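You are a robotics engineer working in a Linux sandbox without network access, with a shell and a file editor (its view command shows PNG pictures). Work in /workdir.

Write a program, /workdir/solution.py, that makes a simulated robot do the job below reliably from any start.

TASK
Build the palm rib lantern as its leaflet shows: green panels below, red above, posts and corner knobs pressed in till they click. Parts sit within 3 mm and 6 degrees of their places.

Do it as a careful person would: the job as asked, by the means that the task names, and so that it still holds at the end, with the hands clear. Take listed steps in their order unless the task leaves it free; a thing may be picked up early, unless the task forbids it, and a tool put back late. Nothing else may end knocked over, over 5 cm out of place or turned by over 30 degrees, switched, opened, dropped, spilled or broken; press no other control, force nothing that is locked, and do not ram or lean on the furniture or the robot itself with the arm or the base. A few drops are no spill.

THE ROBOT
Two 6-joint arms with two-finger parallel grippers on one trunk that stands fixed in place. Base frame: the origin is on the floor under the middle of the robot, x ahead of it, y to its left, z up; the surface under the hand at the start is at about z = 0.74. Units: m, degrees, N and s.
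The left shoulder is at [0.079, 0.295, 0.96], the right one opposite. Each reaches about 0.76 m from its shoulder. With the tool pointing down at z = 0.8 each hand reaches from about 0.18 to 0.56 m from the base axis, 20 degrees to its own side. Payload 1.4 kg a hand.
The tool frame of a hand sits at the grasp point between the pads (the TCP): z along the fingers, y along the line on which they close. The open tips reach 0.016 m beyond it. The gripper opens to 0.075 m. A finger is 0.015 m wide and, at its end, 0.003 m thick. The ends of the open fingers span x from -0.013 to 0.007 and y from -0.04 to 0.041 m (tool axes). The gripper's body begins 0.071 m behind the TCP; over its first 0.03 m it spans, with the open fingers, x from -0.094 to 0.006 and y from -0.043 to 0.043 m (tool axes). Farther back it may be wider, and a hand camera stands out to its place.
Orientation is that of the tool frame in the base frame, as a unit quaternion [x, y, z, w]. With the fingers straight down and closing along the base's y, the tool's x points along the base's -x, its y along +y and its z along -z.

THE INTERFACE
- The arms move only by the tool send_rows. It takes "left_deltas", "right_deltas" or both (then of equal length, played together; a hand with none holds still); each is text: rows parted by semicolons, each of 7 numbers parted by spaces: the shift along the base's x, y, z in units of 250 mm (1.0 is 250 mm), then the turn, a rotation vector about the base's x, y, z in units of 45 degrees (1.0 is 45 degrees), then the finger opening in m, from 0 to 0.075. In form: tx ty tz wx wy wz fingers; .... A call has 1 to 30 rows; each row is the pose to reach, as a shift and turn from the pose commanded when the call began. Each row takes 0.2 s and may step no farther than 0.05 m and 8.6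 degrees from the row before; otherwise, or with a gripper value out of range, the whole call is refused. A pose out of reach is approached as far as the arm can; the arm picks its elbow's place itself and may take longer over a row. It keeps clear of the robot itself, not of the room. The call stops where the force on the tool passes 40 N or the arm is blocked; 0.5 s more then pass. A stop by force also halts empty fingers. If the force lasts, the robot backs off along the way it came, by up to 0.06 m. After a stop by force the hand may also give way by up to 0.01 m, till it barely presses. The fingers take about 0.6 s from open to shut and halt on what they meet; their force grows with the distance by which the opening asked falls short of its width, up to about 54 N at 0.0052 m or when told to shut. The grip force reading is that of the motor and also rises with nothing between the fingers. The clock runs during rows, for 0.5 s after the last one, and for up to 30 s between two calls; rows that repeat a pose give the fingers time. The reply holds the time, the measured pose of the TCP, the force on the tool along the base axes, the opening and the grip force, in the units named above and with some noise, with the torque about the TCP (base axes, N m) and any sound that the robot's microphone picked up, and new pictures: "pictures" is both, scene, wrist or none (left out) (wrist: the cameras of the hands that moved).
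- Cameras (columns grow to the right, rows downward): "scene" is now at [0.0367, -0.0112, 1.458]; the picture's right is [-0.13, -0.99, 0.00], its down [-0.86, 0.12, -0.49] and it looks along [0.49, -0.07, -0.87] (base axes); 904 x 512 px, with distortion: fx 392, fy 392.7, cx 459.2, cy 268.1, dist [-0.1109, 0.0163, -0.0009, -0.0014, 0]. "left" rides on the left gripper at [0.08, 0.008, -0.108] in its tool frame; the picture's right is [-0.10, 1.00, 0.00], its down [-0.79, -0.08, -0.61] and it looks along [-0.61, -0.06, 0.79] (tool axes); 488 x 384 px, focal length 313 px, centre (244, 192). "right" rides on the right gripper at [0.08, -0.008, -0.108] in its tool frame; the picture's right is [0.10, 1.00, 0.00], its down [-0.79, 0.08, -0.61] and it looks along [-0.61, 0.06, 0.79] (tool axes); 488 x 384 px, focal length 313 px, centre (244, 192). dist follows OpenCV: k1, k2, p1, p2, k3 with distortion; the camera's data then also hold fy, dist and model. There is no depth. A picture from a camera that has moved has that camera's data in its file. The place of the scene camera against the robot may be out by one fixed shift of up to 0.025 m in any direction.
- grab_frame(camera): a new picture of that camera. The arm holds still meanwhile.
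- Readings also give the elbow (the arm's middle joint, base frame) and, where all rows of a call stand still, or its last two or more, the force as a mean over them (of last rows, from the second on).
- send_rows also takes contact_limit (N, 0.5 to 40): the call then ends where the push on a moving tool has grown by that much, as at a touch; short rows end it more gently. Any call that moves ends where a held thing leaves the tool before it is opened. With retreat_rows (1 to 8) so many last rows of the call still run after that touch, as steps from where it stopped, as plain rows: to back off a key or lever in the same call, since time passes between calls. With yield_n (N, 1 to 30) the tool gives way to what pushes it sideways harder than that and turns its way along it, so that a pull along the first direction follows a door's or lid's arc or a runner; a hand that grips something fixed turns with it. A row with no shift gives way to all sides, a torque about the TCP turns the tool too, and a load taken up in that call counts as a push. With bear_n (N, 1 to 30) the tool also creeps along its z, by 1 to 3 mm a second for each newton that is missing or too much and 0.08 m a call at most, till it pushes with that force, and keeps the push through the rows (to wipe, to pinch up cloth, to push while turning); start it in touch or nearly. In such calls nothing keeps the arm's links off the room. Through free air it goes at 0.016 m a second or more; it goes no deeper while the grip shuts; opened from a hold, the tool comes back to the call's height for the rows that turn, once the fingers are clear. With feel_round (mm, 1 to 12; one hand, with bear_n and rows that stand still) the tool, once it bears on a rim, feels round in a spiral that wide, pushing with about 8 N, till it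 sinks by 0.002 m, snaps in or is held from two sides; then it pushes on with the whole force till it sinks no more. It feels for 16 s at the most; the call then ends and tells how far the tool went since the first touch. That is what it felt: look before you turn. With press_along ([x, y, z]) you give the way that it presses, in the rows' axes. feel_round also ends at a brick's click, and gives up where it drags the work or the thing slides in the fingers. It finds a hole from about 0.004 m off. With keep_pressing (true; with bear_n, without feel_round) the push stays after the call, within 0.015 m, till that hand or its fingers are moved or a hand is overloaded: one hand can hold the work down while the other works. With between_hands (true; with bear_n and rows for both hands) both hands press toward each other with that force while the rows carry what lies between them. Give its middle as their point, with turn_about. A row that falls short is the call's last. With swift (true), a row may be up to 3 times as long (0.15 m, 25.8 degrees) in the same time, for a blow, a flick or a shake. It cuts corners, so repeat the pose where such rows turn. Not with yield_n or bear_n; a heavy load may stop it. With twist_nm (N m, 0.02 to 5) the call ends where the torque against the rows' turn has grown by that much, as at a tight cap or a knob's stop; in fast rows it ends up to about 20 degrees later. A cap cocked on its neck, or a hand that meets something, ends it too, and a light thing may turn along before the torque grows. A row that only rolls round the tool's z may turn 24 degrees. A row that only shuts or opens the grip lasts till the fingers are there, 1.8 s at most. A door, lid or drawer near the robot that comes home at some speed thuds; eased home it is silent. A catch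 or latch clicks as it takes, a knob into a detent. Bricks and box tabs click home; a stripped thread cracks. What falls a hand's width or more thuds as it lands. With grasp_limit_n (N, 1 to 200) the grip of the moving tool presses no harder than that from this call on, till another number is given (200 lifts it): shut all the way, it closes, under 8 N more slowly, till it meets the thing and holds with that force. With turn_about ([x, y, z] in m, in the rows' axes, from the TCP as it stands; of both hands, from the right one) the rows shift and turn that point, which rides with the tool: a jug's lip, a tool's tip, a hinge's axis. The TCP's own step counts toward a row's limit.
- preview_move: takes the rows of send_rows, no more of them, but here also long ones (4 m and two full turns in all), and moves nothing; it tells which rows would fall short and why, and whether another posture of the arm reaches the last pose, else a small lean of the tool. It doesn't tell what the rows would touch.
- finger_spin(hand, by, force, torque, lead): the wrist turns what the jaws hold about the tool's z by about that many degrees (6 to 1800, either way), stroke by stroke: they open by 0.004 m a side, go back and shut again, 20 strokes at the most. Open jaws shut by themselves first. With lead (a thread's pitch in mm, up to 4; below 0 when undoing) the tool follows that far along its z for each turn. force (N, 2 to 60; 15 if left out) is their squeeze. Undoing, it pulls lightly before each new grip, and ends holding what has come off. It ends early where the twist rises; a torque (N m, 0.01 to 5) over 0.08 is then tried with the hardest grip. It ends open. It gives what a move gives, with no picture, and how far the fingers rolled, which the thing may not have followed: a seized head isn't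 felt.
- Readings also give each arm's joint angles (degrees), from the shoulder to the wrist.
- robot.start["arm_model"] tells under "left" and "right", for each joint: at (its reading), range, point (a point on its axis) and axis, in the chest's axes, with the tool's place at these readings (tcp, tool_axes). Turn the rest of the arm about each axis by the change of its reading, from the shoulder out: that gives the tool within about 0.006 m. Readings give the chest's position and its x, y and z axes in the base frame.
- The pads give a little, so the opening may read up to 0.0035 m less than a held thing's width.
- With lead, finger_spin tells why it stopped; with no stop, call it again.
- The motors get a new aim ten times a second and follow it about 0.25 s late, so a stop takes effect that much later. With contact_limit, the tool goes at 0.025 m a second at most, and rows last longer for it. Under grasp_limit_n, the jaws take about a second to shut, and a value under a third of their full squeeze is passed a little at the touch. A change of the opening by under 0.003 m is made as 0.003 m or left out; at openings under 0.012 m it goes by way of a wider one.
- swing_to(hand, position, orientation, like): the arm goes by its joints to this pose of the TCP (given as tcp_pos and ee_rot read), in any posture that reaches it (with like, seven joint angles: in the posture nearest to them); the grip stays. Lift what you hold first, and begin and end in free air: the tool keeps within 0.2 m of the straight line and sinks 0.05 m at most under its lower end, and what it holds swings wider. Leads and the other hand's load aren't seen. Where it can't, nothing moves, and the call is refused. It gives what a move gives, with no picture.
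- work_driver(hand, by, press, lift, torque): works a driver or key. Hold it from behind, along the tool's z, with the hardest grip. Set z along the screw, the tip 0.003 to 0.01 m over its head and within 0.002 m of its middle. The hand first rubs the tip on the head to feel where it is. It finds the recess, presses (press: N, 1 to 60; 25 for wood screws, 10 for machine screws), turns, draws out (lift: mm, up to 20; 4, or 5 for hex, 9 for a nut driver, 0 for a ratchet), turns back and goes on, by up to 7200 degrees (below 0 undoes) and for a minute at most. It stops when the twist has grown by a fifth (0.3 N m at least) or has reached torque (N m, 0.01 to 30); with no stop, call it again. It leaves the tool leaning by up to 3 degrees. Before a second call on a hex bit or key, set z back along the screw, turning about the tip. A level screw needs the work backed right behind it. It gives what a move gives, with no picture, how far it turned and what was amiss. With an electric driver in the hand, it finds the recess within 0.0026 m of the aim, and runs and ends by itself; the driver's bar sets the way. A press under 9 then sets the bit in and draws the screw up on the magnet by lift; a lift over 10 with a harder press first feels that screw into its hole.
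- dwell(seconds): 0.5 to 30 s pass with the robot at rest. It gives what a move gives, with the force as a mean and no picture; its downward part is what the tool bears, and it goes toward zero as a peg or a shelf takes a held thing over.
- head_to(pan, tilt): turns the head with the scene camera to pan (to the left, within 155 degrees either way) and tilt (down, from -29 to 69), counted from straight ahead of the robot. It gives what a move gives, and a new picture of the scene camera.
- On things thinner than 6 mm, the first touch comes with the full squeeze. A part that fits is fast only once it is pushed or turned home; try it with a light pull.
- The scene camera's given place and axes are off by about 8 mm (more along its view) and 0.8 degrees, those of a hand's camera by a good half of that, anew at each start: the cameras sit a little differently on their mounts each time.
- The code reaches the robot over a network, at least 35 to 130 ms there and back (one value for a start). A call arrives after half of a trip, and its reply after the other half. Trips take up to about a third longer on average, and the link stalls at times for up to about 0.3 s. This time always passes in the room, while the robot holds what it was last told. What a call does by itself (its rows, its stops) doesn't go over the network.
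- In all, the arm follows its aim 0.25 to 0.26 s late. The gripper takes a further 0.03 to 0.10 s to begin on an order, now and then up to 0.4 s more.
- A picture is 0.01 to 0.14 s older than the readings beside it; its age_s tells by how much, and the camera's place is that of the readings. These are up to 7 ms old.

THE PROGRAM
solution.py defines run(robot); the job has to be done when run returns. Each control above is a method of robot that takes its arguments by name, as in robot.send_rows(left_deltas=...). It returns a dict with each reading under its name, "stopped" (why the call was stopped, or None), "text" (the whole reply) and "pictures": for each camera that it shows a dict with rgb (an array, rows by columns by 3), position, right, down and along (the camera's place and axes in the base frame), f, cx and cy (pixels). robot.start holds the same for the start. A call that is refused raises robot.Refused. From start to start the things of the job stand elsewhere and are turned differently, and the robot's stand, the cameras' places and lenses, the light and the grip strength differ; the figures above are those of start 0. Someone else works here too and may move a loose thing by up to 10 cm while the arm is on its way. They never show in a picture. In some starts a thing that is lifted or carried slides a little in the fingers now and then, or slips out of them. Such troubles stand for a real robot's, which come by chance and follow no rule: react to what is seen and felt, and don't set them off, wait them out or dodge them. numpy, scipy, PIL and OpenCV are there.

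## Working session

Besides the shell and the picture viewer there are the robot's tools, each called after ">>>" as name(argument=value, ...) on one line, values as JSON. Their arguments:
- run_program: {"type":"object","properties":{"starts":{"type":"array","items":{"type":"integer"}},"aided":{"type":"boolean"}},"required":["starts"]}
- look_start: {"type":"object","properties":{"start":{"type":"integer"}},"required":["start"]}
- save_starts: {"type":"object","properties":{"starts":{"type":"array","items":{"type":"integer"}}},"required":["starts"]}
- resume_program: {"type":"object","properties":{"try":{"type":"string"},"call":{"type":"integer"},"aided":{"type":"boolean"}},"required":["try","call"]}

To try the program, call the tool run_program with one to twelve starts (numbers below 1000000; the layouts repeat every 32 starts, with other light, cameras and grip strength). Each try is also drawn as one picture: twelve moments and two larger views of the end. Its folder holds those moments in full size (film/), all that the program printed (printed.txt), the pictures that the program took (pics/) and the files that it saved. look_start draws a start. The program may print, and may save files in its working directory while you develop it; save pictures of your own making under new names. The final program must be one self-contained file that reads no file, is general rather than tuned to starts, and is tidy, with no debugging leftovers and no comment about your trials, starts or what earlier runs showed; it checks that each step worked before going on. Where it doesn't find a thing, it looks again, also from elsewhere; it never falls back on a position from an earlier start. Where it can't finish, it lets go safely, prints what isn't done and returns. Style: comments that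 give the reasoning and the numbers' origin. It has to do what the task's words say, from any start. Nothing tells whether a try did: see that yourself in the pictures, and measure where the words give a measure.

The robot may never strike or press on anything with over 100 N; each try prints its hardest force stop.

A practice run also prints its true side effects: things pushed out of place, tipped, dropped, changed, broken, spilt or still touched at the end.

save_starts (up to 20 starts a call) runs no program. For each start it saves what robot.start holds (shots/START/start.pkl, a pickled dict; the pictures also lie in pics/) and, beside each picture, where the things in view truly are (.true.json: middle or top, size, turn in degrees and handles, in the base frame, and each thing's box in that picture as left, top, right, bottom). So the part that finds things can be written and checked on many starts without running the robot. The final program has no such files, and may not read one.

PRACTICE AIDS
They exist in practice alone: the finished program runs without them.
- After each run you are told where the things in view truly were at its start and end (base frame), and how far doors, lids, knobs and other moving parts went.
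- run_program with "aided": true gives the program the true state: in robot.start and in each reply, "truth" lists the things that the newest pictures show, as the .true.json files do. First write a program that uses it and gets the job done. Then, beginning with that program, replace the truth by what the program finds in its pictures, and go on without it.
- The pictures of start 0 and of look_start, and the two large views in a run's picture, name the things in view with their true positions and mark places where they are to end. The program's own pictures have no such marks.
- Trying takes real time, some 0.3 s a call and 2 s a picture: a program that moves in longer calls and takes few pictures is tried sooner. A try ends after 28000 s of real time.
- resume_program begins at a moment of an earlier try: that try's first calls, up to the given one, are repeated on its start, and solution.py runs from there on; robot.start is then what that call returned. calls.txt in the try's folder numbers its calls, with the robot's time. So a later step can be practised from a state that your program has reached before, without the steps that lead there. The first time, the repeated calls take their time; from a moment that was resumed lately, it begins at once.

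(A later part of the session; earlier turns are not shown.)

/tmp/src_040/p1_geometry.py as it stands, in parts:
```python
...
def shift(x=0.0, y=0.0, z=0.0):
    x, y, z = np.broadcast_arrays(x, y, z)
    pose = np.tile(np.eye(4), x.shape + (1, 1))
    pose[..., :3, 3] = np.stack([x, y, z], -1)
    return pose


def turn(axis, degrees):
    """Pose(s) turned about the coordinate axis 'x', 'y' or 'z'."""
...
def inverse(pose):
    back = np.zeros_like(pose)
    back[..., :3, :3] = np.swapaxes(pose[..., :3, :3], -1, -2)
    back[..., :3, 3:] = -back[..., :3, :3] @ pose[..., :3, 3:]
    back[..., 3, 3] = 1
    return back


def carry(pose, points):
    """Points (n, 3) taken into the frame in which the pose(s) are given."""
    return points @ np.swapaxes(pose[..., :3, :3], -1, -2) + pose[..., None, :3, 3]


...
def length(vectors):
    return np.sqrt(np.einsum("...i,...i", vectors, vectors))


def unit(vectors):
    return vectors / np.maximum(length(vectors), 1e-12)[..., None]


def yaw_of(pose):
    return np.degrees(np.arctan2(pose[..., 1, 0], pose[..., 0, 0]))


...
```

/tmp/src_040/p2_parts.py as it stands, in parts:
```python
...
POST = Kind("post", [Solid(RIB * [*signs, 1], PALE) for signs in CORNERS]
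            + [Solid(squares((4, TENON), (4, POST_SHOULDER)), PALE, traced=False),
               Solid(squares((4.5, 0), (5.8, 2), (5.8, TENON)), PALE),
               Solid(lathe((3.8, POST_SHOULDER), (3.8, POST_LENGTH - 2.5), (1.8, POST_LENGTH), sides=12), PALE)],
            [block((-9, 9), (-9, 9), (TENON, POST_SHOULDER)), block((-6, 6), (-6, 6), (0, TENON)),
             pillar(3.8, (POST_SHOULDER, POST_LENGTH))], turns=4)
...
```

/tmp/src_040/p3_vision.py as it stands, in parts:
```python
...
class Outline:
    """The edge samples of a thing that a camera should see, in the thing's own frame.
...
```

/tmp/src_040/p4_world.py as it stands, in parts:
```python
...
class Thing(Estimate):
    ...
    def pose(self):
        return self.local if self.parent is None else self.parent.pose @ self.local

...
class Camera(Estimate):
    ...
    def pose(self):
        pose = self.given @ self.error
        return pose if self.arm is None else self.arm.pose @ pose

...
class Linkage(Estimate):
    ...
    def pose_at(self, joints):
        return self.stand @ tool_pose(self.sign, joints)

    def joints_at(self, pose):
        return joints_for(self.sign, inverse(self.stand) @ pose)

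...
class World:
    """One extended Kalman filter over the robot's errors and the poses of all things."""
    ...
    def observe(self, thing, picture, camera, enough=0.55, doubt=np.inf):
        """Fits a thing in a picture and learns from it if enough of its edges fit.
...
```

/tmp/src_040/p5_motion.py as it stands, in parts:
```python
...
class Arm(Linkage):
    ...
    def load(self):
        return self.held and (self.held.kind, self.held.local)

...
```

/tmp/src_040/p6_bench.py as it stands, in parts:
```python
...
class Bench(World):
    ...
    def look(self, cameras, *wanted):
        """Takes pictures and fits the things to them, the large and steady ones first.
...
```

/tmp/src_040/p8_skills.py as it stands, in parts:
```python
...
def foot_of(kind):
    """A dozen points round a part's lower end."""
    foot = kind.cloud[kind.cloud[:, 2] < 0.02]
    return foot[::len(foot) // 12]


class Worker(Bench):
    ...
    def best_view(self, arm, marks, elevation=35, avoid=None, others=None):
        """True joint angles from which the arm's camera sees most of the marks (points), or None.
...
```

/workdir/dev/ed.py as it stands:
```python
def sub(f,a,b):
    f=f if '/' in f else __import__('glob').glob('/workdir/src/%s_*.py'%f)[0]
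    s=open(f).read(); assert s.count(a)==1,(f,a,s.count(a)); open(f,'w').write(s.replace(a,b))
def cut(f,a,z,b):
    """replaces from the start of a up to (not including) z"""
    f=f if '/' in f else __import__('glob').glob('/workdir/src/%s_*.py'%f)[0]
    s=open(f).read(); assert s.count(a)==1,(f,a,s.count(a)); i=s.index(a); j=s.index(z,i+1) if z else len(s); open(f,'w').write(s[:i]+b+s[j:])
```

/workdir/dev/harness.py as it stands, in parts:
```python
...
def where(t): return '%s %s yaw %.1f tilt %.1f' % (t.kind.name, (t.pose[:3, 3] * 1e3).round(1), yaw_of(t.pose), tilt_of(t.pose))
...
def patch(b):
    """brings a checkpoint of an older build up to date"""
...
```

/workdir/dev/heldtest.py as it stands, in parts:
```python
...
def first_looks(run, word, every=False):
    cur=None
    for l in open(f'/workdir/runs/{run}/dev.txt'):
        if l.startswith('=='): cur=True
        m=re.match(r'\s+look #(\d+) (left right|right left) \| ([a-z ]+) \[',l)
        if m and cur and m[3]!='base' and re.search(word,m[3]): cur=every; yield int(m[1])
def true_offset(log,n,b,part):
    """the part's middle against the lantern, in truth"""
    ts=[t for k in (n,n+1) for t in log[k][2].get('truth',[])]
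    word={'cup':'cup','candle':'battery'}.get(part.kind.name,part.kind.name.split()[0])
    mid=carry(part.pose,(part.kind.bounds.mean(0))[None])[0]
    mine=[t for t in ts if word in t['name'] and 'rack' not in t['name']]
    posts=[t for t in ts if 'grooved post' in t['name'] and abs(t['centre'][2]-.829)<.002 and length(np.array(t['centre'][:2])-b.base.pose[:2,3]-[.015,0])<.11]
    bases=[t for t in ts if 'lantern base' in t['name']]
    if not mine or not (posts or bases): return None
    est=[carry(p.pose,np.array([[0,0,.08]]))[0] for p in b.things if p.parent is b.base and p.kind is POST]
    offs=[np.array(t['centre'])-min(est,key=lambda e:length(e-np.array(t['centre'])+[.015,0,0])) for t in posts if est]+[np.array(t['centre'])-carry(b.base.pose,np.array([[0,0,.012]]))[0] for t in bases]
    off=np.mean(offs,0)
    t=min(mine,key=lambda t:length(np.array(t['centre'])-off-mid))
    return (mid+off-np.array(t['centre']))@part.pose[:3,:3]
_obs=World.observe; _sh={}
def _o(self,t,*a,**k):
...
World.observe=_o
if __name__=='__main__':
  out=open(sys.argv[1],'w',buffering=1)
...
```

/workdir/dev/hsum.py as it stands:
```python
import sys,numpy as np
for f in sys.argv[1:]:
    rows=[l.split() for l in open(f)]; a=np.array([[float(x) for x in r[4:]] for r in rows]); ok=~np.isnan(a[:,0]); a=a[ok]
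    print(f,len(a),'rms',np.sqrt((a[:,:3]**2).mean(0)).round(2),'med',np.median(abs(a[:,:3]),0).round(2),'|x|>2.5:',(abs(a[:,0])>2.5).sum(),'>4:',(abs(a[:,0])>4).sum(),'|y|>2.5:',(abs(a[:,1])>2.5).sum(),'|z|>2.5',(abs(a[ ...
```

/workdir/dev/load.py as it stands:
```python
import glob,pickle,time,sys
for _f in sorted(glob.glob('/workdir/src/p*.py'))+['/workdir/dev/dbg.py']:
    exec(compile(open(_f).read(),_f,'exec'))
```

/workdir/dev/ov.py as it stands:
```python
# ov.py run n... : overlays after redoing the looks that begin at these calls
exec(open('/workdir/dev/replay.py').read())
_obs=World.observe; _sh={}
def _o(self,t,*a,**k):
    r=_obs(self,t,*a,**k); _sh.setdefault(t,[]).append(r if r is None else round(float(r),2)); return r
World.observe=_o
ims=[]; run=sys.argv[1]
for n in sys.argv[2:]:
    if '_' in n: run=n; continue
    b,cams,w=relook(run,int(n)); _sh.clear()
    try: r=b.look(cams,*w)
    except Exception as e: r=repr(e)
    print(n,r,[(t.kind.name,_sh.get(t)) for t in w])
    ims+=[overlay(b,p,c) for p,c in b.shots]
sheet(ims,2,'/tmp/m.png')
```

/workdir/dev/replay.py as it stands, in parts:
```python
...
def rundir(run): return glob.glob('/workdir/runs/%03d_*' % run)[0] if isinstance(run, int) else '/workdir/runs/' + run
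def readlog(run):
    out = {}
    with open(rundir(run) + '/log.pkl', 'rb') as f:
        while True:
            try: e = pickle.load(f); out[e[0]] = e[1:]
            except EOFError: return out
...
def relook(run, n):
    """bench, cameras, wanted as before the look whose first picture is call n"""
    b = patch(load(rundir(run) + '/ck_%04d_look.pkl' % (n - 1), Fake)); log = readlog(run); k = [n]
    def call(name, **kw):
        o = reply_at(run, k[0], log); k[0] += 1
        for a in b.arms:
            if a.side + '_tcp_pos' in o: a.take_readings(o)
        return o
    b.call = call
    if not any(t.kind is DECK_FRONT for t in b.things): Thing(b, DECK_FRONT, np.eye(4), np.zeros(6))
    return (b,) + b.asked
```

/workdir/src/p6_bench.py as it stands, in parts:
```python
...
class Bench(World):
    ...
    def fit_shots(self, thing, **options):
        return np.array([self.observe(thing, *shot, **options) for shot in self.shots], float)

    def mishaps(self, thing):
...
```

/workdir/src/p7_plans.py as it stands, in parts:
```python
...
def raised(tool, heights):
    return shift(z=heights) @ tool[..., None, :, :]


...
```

View /tmp/m.png

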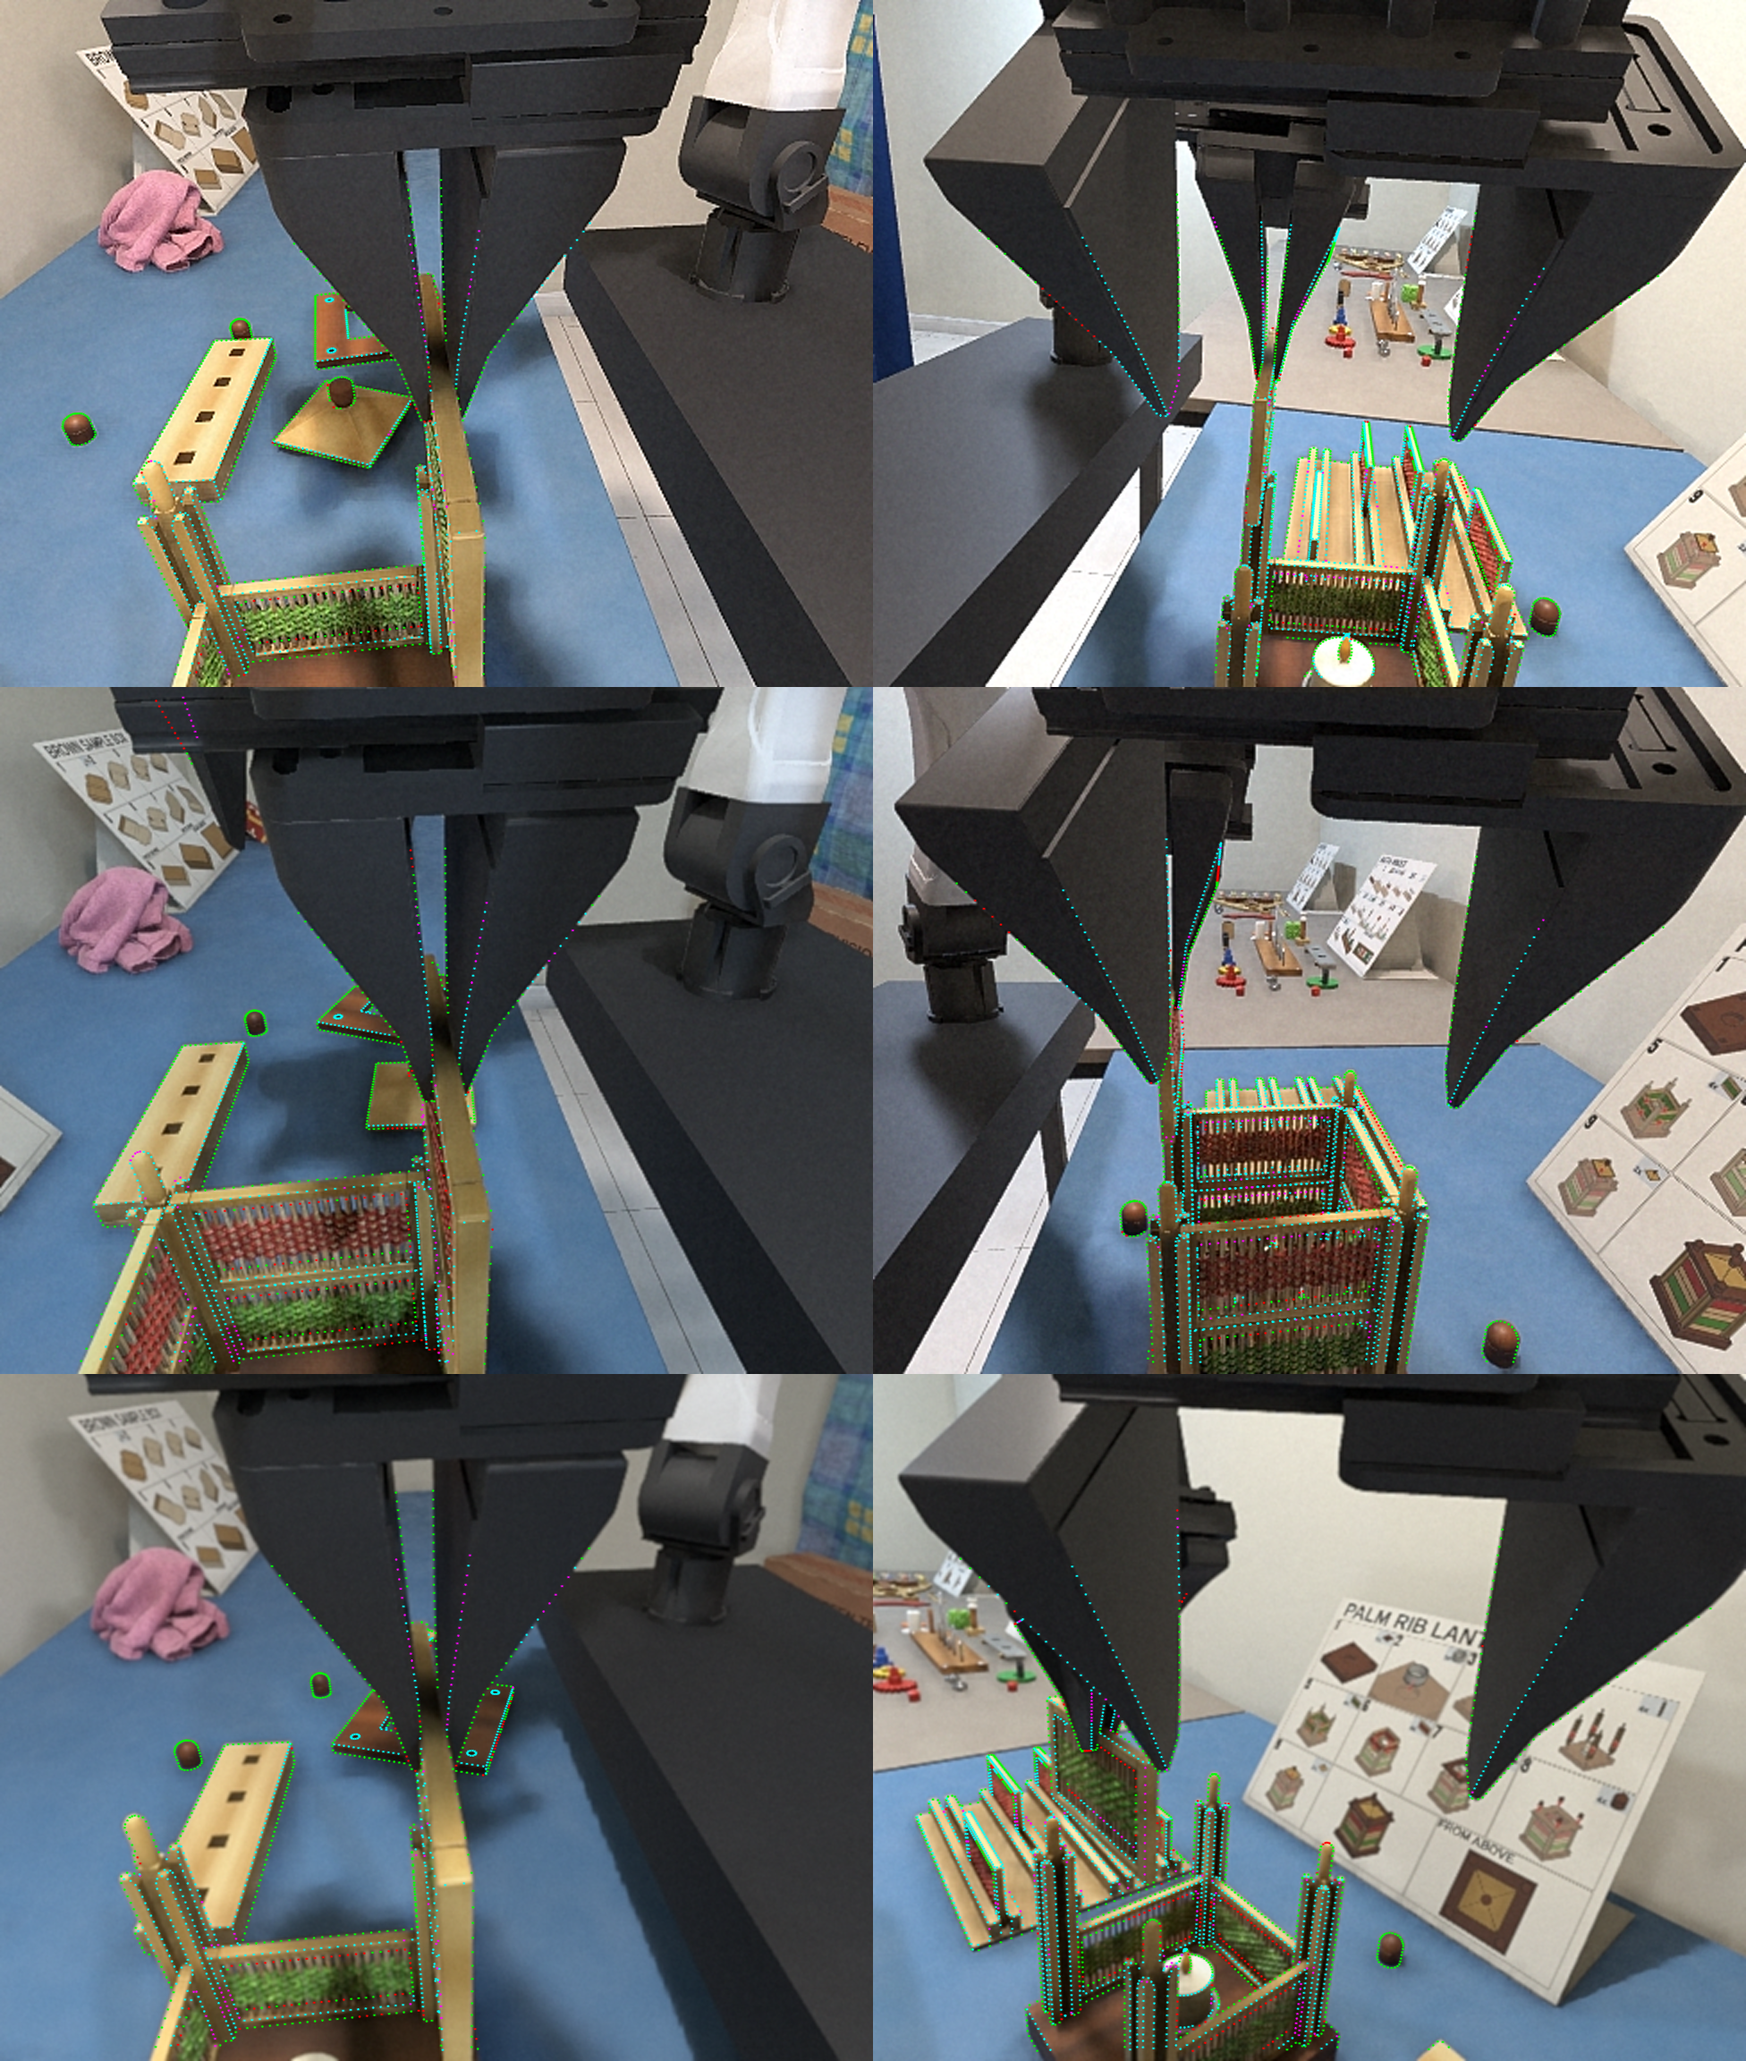

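```bash
cd /workdir; export OMP_NUM_THREADS=1 OPENBLAS_NUM_THREADS=1; cat > /tmp/a.py <<'E'
exec(open('/workdir/dev/replay.py').read())
for run,n in (('040_start71',382),('043_start90',453)):
    log=readlog(run); b,cams,w=relook(run,n); b.look(cams,*w)
    print(run,where(b.base),'held mid',(carry(w[0].pose,np.array([[0,0,.03]]))*1e3).round(1))
    for k in (n,n+1,n+3,n+4):
        print(k,[(t['name'][:9],t['centre'],t['yaw']) for t in log[k][2].get('truth',[]) if t['centre'][2]>.8 or 'base' in t['name']])
    print([(carry(p.pose,np.array([[0,0,.08]]))[0]*1e3).round(1) for p in b.things if p.parent is b.base and p.kind is POST])
E
python3 /tmp/a.py
```

```text
040_start71 base [350.  -32.4 739.9] yaw 0.9 tilt 0.0 held mid [[293.6 -32.6 956.9]]
382 [('lantern b', [0.357, -0.021, 0.752], -87.0), ('green wov', [0.3, -0.024, 0.957], -86.0), ('grooved p', [0.418, -0.075, 0.829], -86.0), ('grooved p', [0.411, 0.041, 0.829], -86.0)]
383 [('lantern b', [0.357, -0.021, 0.752], -87.0), ('green wov', [0.3, -0.024, 0.957], -86.0), ('grooved p', [0.418, -0.075, 0.829], -86.0), ('grooved p', [0.411, 0.041, 0.829], -86.0)]
385 [('lantern b', [0.357, -0.021, 0.752], -87.0), ('green wov', [0.299, -0.024, 0.945], -87.0), ('grooved p', [0.418, -0.075, 0.829], -86.0), ('grooved p', [0.411, 0.041, 0.829], -86.0)]
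386 [('lantern b', [0.357, -0.021, 0.752], -87.0), ('green wov', [0.299, -0.024, 0.945], -87.0), ('grooved p', [0.418, -0.075, 0.829], -86.0), ('grooved p', [0.411, 0.041, 0.829], -86.0)]
[array([408.9, -89.5, 828.9]), array([407. ,  26.5, 828.9]), array([292.9, -91.4, 828.9]), array([291.1,  24.6, 828.9])]
043_start90 base [348.8  51.1 739.7] yaw 0.8 tilt 0.1 held mid [[293.   50.9 955.2]]
453 [('lantern b', [0.349, 0.057, 0.752], -177.0), ('green wov', [0.293, 0.054, 0.955], 93.0), ('grooved p', [0.41, 0.002, 0.829], -87.0), ('grooved p', [0.404, 0.118, 0.829], -87.0)]
454 [('lantern b', [0.349, 0.057, 0.752], -177.0), ('green wov', [0.293, 0.054, 0.955], 93.0), ('grooved p', [0.41, 0.002, 0.829], -87.0), ('grooved p', [0.404, 0.118, 0.829], -87.0)]
456 [('lantern b', [0.349, 0.057, 0.752], -177.0), ('green wov', [0.292, 0.053, 0.945], 93.0), ('grooved p', [0.41, 0.002, 0.829], -87.0), ('grooved p', [0.404, 0.118, 0.829], -87.0)]
457 [('lantern b', [0.349, 0.057, 0.752], -177.0), ('green wov', [0.292, 0.053, 0.945], 93.0), ('grooved p', [0.41, 0.002, 0.829], -87.0), ('grooved p', [0.404, 0.118, 0.829], -87.0)]
[array([407.7,  -6.1, 828.6]), array([406.1, 109.9, 828.6]), array([291.7,  -7.7, 828.7]), array([290.1, 108.3, 828.7])]
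```

```bash
cd /workdir; export OMP_NUM_THREADS=1 OPENBLAS_NUM_THREADS=1; python3 - <<'E'
s=open('dev/heldtest.py').read()
a=s.index("    posts=[t for t"); b=s.index("_obs=World.observe")
s=s[:a]+'''    near=[t for k in range(n-12,n+2) if k in log for t in log[k][2].get('truth',[]) if log[k][2].get('pictures')]
    bases=[t for t in near if 'lantern base' in t['name']]
    if not mine or not bases: return None
    c=np.array(bases[-1]['centre'])
    yaws=[t['yaw'] for t in near if 'lantern base' in t['name'] or 'grooved post' in t['name'] and abs(t['centre'][2]-.829)<.002 and length(np.array(t['centre'][:2])-c[:2])<.085]
    dy=np.mean([(y-yaw_of(b.base.pose)+45)%90-45 for y in yaws])
    true_base=shift(*c)@turn('z',yaw_of(b.base.pose)+dy)@shift(z=-.012)
    to_mine=b.base.pose@inverse(true_base)
    e=min((mid-carry(to_mine,np.array([t['centre']]))[0] for t in mine),key=length)
    return e@part.pose[:3,:3]
'''+s[b:]
open('dev/heldtest.py','w').write(s)
E
cat > dev/held.sh <<'E'
#!/bin/bash
# held.sh name word
cd /workdir; export OMP_NUM_THREADS=1 OPENBLAS_NUM_THREADS=1
python3 dev/heldtest.py /tmp/$1a.txt "$2" runs/043_* runs/039_start6* & python3 dev/heldtest.py /tmp/$1b.txt "$2" runs/040_* runs/039_start[78]*; wait; cat /tmp/$1a.txt /tmp/$1b.txt > /tmp/$1.txt
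python3 dev/hsum.py /tmp/$1.txt;  awk '$5>2.4||$5<-2.4||$6>2.4||$6<-2.4||$7>2.4||$7<-2.4||$4!="True"' /tmp/$1.txt | grep -v "True nan" | head -30
E
chmod +x dev/held.sh; dev/held.sh h0 panel
```

```text
/tmp/h0.txt 283 rms [1.2  0.63 0.59] med [0.7 0.4 0.3] |x|>2.5: 8 >4: 4 |y|>2.5: 0 |z|>2.5 3 shares [0.91 0.8 ] fits 15.5 s 1.46
043_start92 532 red_panel True -6.9 0.0 2.7 0.85 0.44 32 3.4
043_start92 605 red_panel True -5.3 0.0 2.6 0.94 0.34 16 1.8
043_start92 671 red_panel True -6.7 -0.4 4.0 0.91 0.36 16 1.6
043_start92 748 red_panel True -3.6 -0.6 1.6 0.9 0.58 16 1.4
040_start73 424 green_panel True -3.1 0.3 0.3 0.97 0.75 16 1.4
040_start76 577 red_panel True 6.7 -0.1 1.9 0.84 0.7 16 1.0
040_start83 562 red_panel True -2.6 -0.3 2.0 0.9 0.93 16 1.1
039_start81 300 green_panel True -3.5 0.8 0.6 0.97 0.83 16 1.4
```

```bash
cd /workdir; export OMP_NUM_THREADS=1 OPENBLAS_NUM_THREADS=1; cat > /tmp/a.py <<'E'
exec(open('/workdir/dev/replay.py').read())
b,cams,w=relook('043_start92',539); b.look(cams,*w); pic,cam=b.shots[1]
pal=np.array([[60,120,255],[120,60,20],[255,220,100],[0,200,0],[255,0,0],[255,255,255],[0,0,0]],float)
im=np.full(pic.rgb.shape,128.)
for k in range(7): im=im*(1-pic.shares[k][...,None])+pal[k]*pic.shares[k][...,None]
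c=np.hstack([pic.rgb[120:260,270:440][::-1,::-1],im[120:260,270:440][::-1,::-1]])
cv2.imwrite('/tmp/m.png',cv2.resize(c[...,::-1].astype(np.uint8),None,fx=4,fy=4,interpolation=cv2.INTER_NEAREST))
o=Outline(w[0],b.things,pic,cam.pose); print(len(o.bold),o.bold.sum(),np.bincount(o.behind[o.bold]),o.pixels[o.bold].sum(),o.pixels[~o.bold].sum())
E
python3 /tmp/a.py
```

```text
179 109 [109] 398.17671665006094 265.5760330658729
```

View /tmp/m.png

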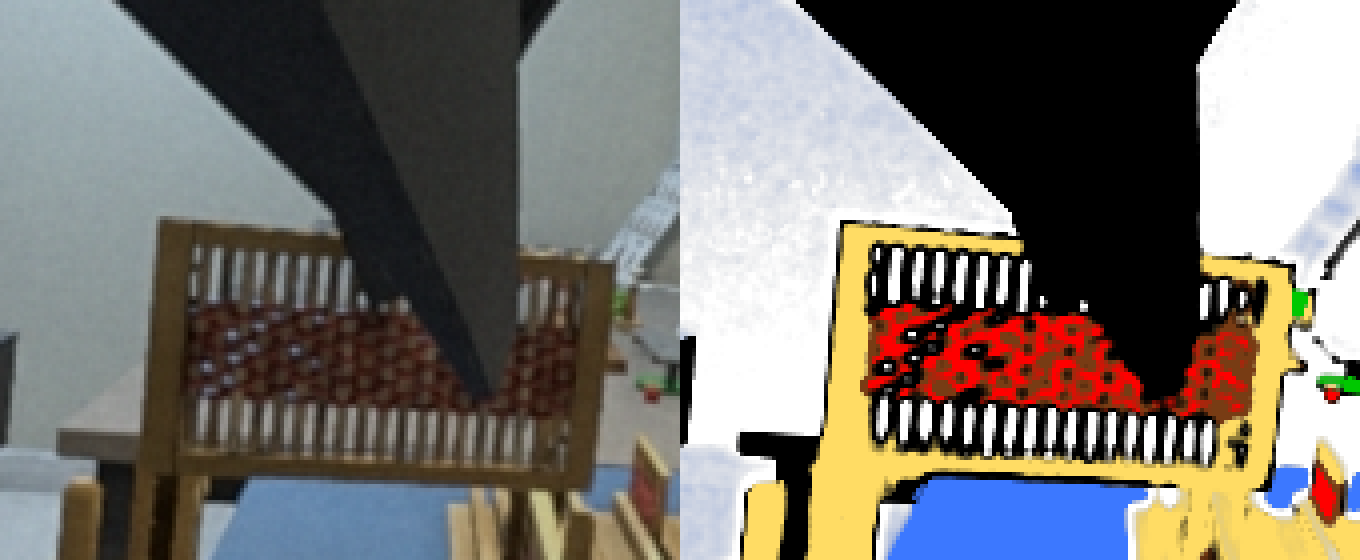

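```bash
cd /workdir; cat > /tmp/e.py <<'E'
exec(open('dev/ed.py').read())
sub('p6',"""        return np.array([self.observe(thing, *shot, **options) for shot in self.shots], float)
""","""        # A hand's own camera sees a held panel edge on, which can mislead, so it comes last.
        shots = sorted(self.shots, key=lambda shot: shot[1].arm is thing.parent)
        return np.array([self.observe(thing, *shot, **options) for shot in shots], float)
""")
E
python3 /tmp/e.py; dev/held.sh h1 panel
```

```text
/tmp/h1.txt 283 rms [0.85 0.63 0.48] med [0.5 0.4 0.3] |x|>2.5: 3 >4: 0 |y|>2.5: 0 |z|>2.5 0 shares [0.91 0.8 ] fits 15.4 s 2.06
039_start64 405 green_panel True -2.7 1.3 -0.4 0.93 0.83 16 1.7
040_start73 424 green_panel True -2.8 0.4 0.2 0.97 0.82 16 2.3
039_start81 300 green_panel True -2.8 0.7 0.3 0.97 0.92 16 1.6
```

```bash
cd /workdir; export OMP_NUM_THREADS=1 OPENBLAS_NUM_THREADS=1; python3 dev/ov.py 039_start64 405 040_start73 424 039_start81 300 | cut -c1-100; python3 -c "
import cv2; a=cv2.imread('/tmp/m.png'); cv2.imwrite('/tmp/m.png',cv2.resize(a,None,fx=.7,fy=.7,interpolation=cv2.INTER_AREA))"; for x in "039_start64 405" "040_start73 424" "039_start81 300"; do set -- $x; grep -A4 "look #$2" runs/$1/dev.txt | sed -E 's/\[[0-9., ]{40,}\]/[..]/' | cut -c1-170; done
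```

```text
405 [True, True] [('green panel', [0.8, 0.93, 0.79, 0.93, 0.8, 0.93, 0.81, 0.96, 0.66, 0.58, 0.65, 0
424 [True, True] [('green panel', [0.78, 0.95, 0.79, 0.88, 0.79, 0.88, 0.76, 0.83, 0.67, 0.48, 0.71,
300 [True, True] [('green panel', [0.84, 0.98, 0.78, 0.92, 0.87, 0.93, 0.88, 0.92, 0.66, 0.62, 0.64,
  look #405 left right | green panel [..] [-0.7  0.2 -0.3 -0.1  0.1 -0. ] | base [None, 0.99] [-0.9  0.2  0.   0.1  0.1 -0. ]
  look #408 left right | green panel [..] [-0.2  0.   0.1  0.   0.  -0. ] | base [None, 0.99] [-0.8  0.2 -0.1  0.1  0.1 -0.1]
     lower #411 to 140.0 push 0.0 circle 0 -> [ -0.84  -0.51 139.47  -0.13   0.2   -0.03] F [0.6, 0.2, -1.1] op 4.8 gf 54.2
     lower #412 to 130.0 push 0.0 circle 0 -> [ -1.97  -0.73 128.95  -0.25   0.44   0.1 ] F [-0.5, 0.1, -1.1] op 4.8 gf 53.7
     lower #413 to 120.0 push 0.0 circle 0 -> [ -0.97  -1.27 118.71  -0.16   0.03   0.02] F [-1.4, 1.4, -1.8] op 4.8 gf 53.9
  look #424 left right | green panel [..] [-0.8  0.2  0.   0.   0.2 -0.1] | base [None, 0.99] [-1.   0.3  0.   0.1  0.1 -0. ]
  look #427 left right | green panel [..] [ 0.1  0.1  0.   0.  -0.1  0.1] | base [None, 0.99] [-0.8 -0.3 -0.1  0.   0.  -0.1]
     lower #431 to 140.0 push 0.0 circle 0 -> [ -0.42  -0.88 139.15  -0.06   0.57  -0.05] F [-2.0, 2.3, -1.1] op 5.0 gf 59.8
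     lower #432 to 130.0 push 0.0 circle 0 -> [ -0.79  -0.86 129.69  -0.14   0.31  -0.15] F [0.6, -1.1, 0.7] op 5.0 gf 60.1
     lower #433 to 120.0 push 0.0 circle 0 -> [ -1.24  -0.31 120.1   -0.04   0.31   0.19] F [1.8, -1.0, 1.5] op 5.0 gf 59.7
  look #300 left right | green panel [..] [ 0.1  0.5 -0.2  0.1  0.3  0.1] | base [0.96, 1.0] [-0.2 -0.8  0.6 -0.2 -0.   0.1]
  look #303 left right | green panel [..] [ 0.2 -0.1 -0.2 -0.  -0.1 -0.1] | base [0.96, 1.0] [-0.2 -0.3  0.2 -0.1  0.   0.1]
     lower #309 to 140.0 push 0.0 circle 0 -> [ -0.77  -0.36 138.73  -0.12   0.16   0.04] F [0.9, 0.0, 0.4] op 4.9 gf 56.4
     lower #310 to 130.0 push 0.0 circle 0 -> [ -1.06   0.13 127.79  -0.11  -0.02  -0.03] F [1.3, -0.5, 0.1] op 4.9 gf 56.2
     lower #311 to 120.0 push 0.0 circle 0 -> [ -0.8   -1.1  118.5   -0.09   0.33  -0.03] F [-4.8, 3.1, -1.6] op 4.9 gf 55.5
```

View /tmp/m.png

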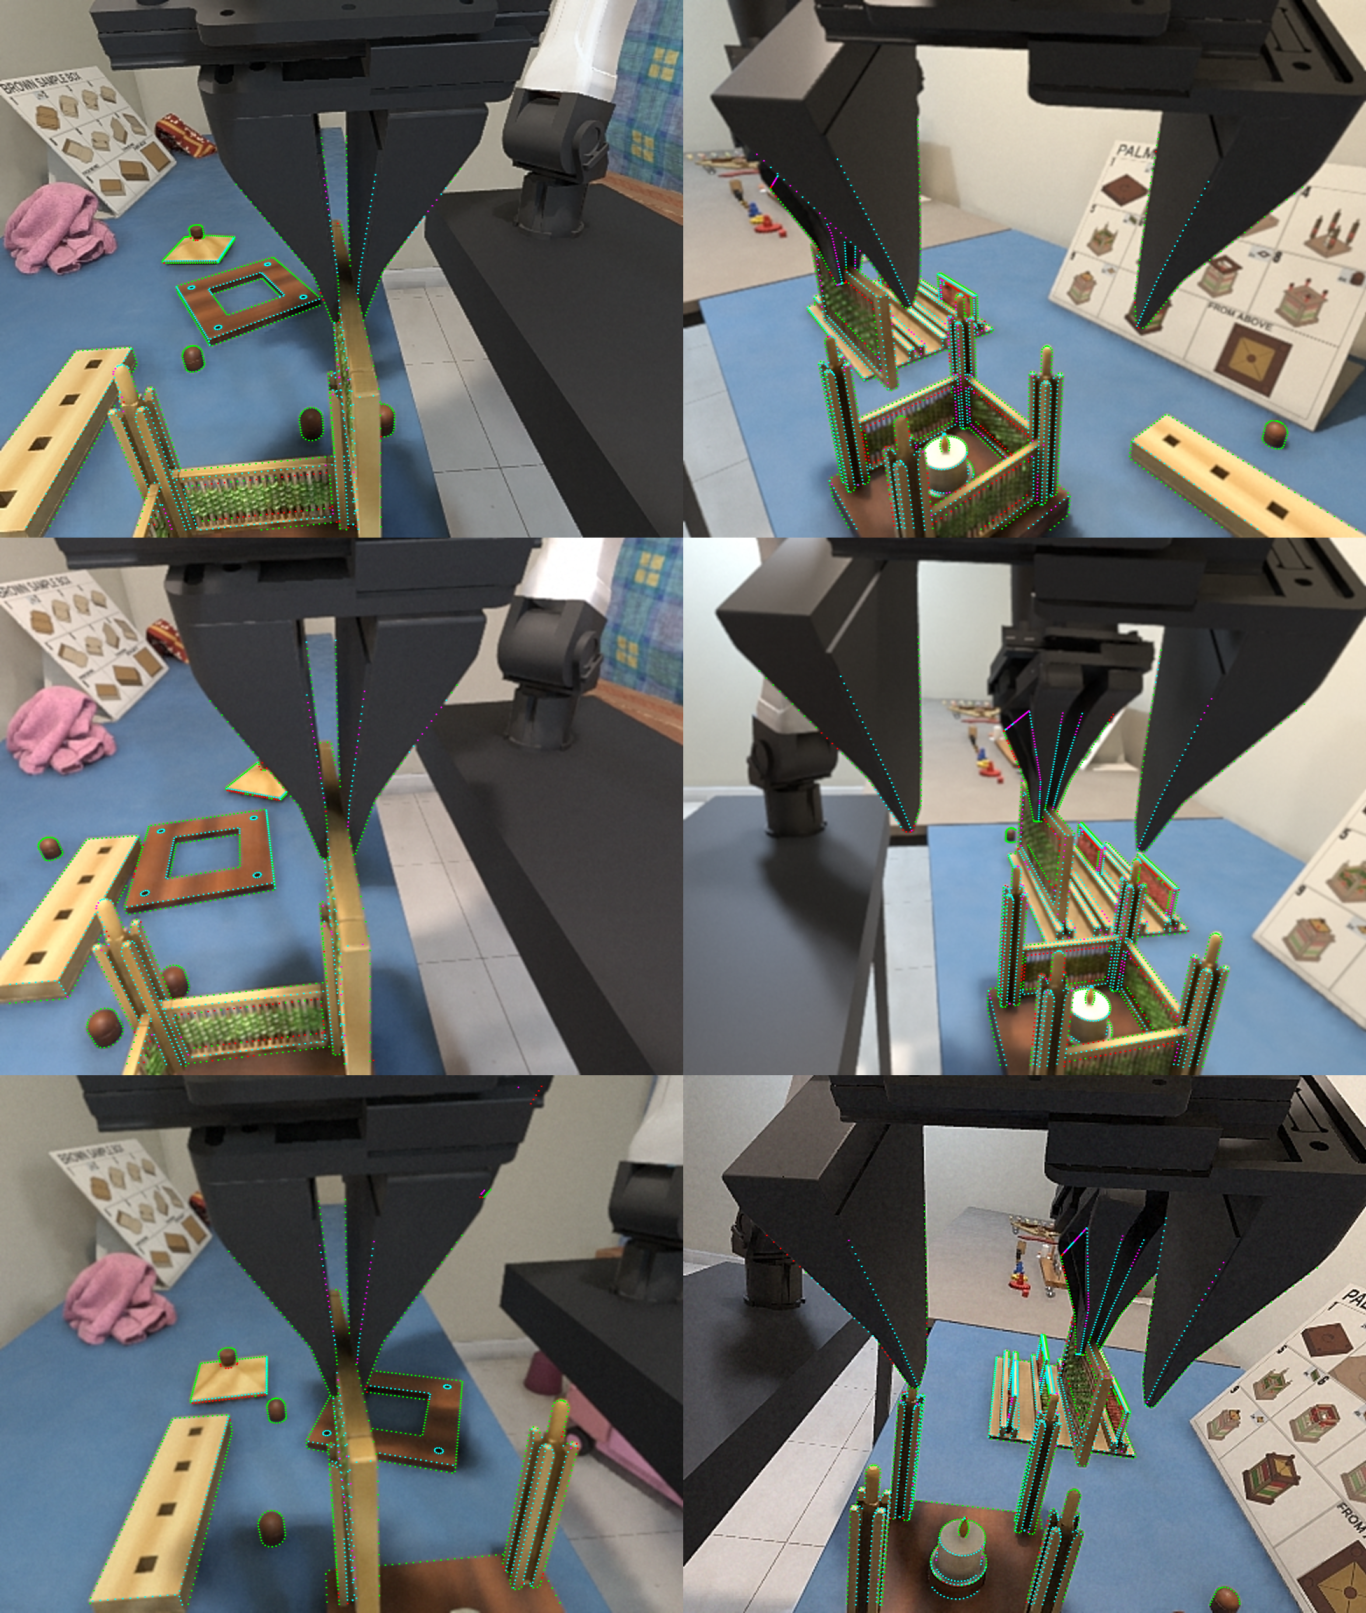

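```bash
cd /workdir; export OMP_NUM_THREADS=1 OPENBLAS_NUM_THREADS=1; cat > /tmp/a.py <<'E'
src=open('/workdir/dev/heldtest.py').read().split("if __name__")[0]; exec(src)
res=[]
for run in ['043_start88','043_start90','043_start92','040_start71','040_start76','040_start73','039_start81']:
    for n in first_looks(run,'panel'):
        b=patch(load(rundir(run)+'/ck_%04d_look.pkl'%(n-1),Fake)); cams,w=b.asked; part=w[0]; arm=part.parent
        marks=carry(part.pose,foot_of(part.kind)); marks=np.vstack([marks,marks-.018*Z]); t=marks.mean(0)
        way=arm.joints_at(raised(arm.pose,[0,-.05,-.1]))
        out=[]
        for avoid in (arm.camera.pose[:3,3],t+part.pose[:3,0],t+part.pose[:3,0]):
            v=b.best_view(arm.other,marks,avoid=avoid,others=np.nan_to_num(way))
            c=arm.other.pose_at(v)@arm.other.camera.given; s=unit(c[:3,3]-t); out+=[np.degrees(np.arcsin(abs(s@part.pose[:3,1]))),length(c[:3,3]-t)*1e3]
        s=unit(cams[1].pose[:3,3]-t); res.append([np.degrees(np.arcsin(abs(s@part.pose[:3,1])))]+out)
res=np.array(res); print(np.percentile(res,[0,5,10,25,50,75,100],axis=0).round())
E
python3 /tmp/a.py & sed -i 's/shots = sorted(self.shots, key=lambda shot: shot\[1\].arm is thing.parent)/shots = sorted(self.shots, key=lambda shot: shot[1].arm is thing.parent)/' src/p6_bench.py; wait; dev/held.sh o1 'post|knob|frame|roof|cup|candle'
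```

```text
[[  1.   1. 281.  24. 285.  24. 289.]
 [  4.   2. 292.  30. 296.  32. 302.]
 [ 12.  13. 295.  33. 303.  36. 305.]
 [ 31.  29. 302.  47. 309.  46. 315.]
 [ 62.  61. 314.  60. 323.  60. 325.]
 [ 68.  69. 322.  65. 338.  65. 338.]
 [ 78.  78. 342.  74. 357.  72. 360.]]
/tmp/o1.txt 418 rms [61.02 64.41 47.79] med [0.6  0.6  0.75] |x|>2.5: 104 >4: 102 |y|>2.5: 128 |z|>2.5 139 shares [0.88 0.88] fits 10.9 s 1.22
043_start88 183 post True -134.9 58.6 50.9 0.91 0.97 2 0.5
043_start88 289 post True 110.9 0.9 50.4 0.97 0.98 2 0.4
043_start88 701 knob True -82.2 81.9 29.3 0.5 1.0 16 0.9
043_start88 733 knob True -58.9 97.2 33.7 0.87 0.92 16 0.9
043_start89 270 post True -5.0 116.9 52.9 0.91 0.9 2 0.4
043_start89 304 post True -5.7 114.0 47.1 0.85 0.97 16 2.5
043_start89 725 knob True -57.2 97.4 30.0 1.0 0.41 16 1.0
043_start89 755 knob True -82.9 79.8 31.2 0.47 0.89 16 1.0
043_start90 271 post True -4.2 116.1 47.0 0.93 0.92 2 0.6
043_start90 305 post True -0.7 114.3 54.3 0.97 0.91 2 0.4
043_start90 667 knob True -126.3 -16.5 186.2 0.99 0.89 2 0.3
043_start90 731 knob True -166.3 -1.0 23.1 0.62 0.98 32 2.1
043_start91 255 post True -113.5 -0.4 53.3 0.84 0.94 16 3.0
043_start91 285 post True -1.6 115.5 52.3 0.93 0.95 2 0.4
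043_start91 638 knob True 21.9 -227.4 183.3 1.0 0.99 2 0.3
043_start91 667 knob True -69.8 -133.9 183.2 0.96 1.0 2 0.3
043_start92 218 post True -187.4 -1.6 50.2 0.97 1.0 2 0.5
043_start92 250 post True -183.3 119.2 51.7 0.97 0.95 2 0.4
043_start92 927 knob True 0.6 118.4 27.9 0.73 1.0 2 0.2
043_start92 991 knob True -54.8 97.5 35.3 0.82 0.35 16 1.0
043_start93 208 post True -1.4 113.1 49.0 0.92 0.86 16 2.1
043_start93 242 post True 1.7 118.2 53.1 0.97 0.97 2 0.3
043_start93 599 knob True 144.6 159.9 189.6 0.84 1.0 2 0.2
043_start93 697 knob True 113.2 26.4 36.3 0.99 0.96 2 0.3
043_start94 222 post True -2.1 117.2 52.1 0.97 1.0 2 0.3
043_start94 261 post True -1.3 116.3 53.6 0.97 0.96 2 0.3
043_start94 653 knob True 81.5 79.3 29.5 0.88 0.98 2 0.2
043_start94 710 knob True 102.8 56.3 29.0 0.87 0.95 16 0.9
043_start95 273 post True -1.1 114.5 51.8 0.93 0.9 16 2.3
043_start95 309 post True -2.4 116.9 53.0 0.95 0.93 2 0.4
```

```bash
cd /workdir; grep -n "comes last" -A3 src/p6_bench.py; sed -i 's/    return e@part.pose\[:3,:3\]/    return e@part.pose[:3,:3] if length(e)<.02 else None/' dev/heldtest.py; cat > dev/hsum.py <<'E'
import sys,numpy as np
for f in sys.argv[1:]:
    rows=[l.split() for l in open(f)]
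    for kind in sorted({r[2] for r in rows}):
        a=np.array([[float(x) for x in r[4:]] for r in rows if r[2]==kind]); a=a[np.linalg.norm(a[:,:3],axis=1)<20]; h=np.hypot(a[:,0],a[:,1])
        print(f,kind,len(a),'rms',np.sqrt((a[:,:3]**2).mean(0)).round(2),'xy>2:',(h>2).sum(),'>3:',(h>3).sum(),'|z|>2',(abs(a[:,2])>2).sum(),'shares',np.nanmean(a[:,3:5],0).round(2),'fits',a[:,5].mean().round(1))
E
python3 dev/hsum.py /tmp/o1.txt /tmp/h0.txt /tmp/h1.txt
cp src/p6_bench.py /tmp/p6_new.py; cp /tmp/src_040/p6_bench.py src/p6_bench.py; dev/held.sh o0 'post|knob|frame|roof|cup|candle'; cp /tmp/p6_new.py src/p6_bench.py
```

```text
93:        # A hand's own camera sees a held panel edge on, which can mislead, so it comes last.
94-        shots = sorted(self.shots, key=lambda shot: shot[1].arm is thing.parent)
95-        return np.array([self.observe(thing, *shot, **options) for shot in shots], float)
96-
/tmp/o1.txt candle 35 rms [0.4  0.37 0.89] xy>2: 0 >3: 0 |z|>2 0 shares [0.87 0.89] fits 12.1
/tmp/o1.txt cup 35 rms [0.69 0.58 0.72] xy>2: 1 >3: 0 |z|>2 0 shares [0.85 0.55] fits 16.5
/tmp/o1.txt knob 70 rms [0.58 0.62 0.64] xy>2: 0 >3: 0 |z|>2 0 shares [0.85 0.89] fits 13.7
/tmp/o1.txt post 70 rms [0.66 0.56 0.35] xy>2: 1 >3: 0 |z|>2 0 shares [0.93 0.93] fits 7.0
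/tmp/o1.txt roof 34 rms [0.6  0.52 0.64] xy>2: 1 >3: 0 |z|>2 0 shares [0.83 0.89] fits 15.2
/tmp/o1.txt top_frame 35 rms [0.64 0.6  0.53] xy>2: 0 >3: 0 |z|>2 0 shares [0.94 0.94] fits 8.5
/tmp/h0.txt green_panel 140 rms [0.96 0.6  0.48] xy>2: 6 >3: 2 |z|>2 0 shares [0.94 0.8 ] fits 15.2
/tmp/h0.txt red_panel 143 rms [1.39 0.65 0.67] xy>2: 9 >3: 5 |z|>2 3 shares [0.89 0.79] fits 15.8
/tmp/h1.txt green_panel 140 rms [0.93 0.61 0.5 ] xy>2: 7 >3: 0 |z|>2 0 shares [0.93 0.8 ] fits 15.1
/tmp/h1.txt red_panel 143 rms [0.76 0.64 0.45] xy>2: 0 >3: 0 |z|>2 0 shares [0.89 0.81] fits 15.6
/tmp/o0.txt candle 35 rms [0.45 0.48 0.69] xy>2: 1 >3: 0 |z|>2 0 shares [0.86 0.88] fits 12.5
/tmp/o0.txt cup 35 rms [0.81 0.6  0.94] xy>2: 1 >3: 0 |z|>2 1 shares [0.85 0.54] fits 16.9
/tmp/o0.txt knob 70 rms [0.6  0.61 0.68] xy>2: 0 >3: 0 |z|>2 0 shares [0.86 0.9 ] fits 12.2
/tmp/o0.txt post 70 rms [0.68 0.56 0.35] xy>2: 1 >3: 0 |z|>2 0 shares [0.93 0.93] fits 6.4
/tmp/o0.txt roof 34 rms [0.75 0.88 0.75] xy>2: 4 >3: 1 |z|>2 0 shares [0.81 0.88] fits 17.9
/tmp/o0.txt top_frame 35 rms [0.63 0.59 0.49] xy>2: 0 >3: 0 |z|>2 0 shares [0.93 0.94] fits 6.8
039_start67 128 cup True 2.6 -1.0 -0.4 0.63 0.35 16 1.5
040_start73 772 roof True 0.2 -3.1 1.2 0.56 0.84 16 1.8
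039_start77 169 cup True -0.0 -0.7 -3.1 0.71 0.37 16 1.2
```

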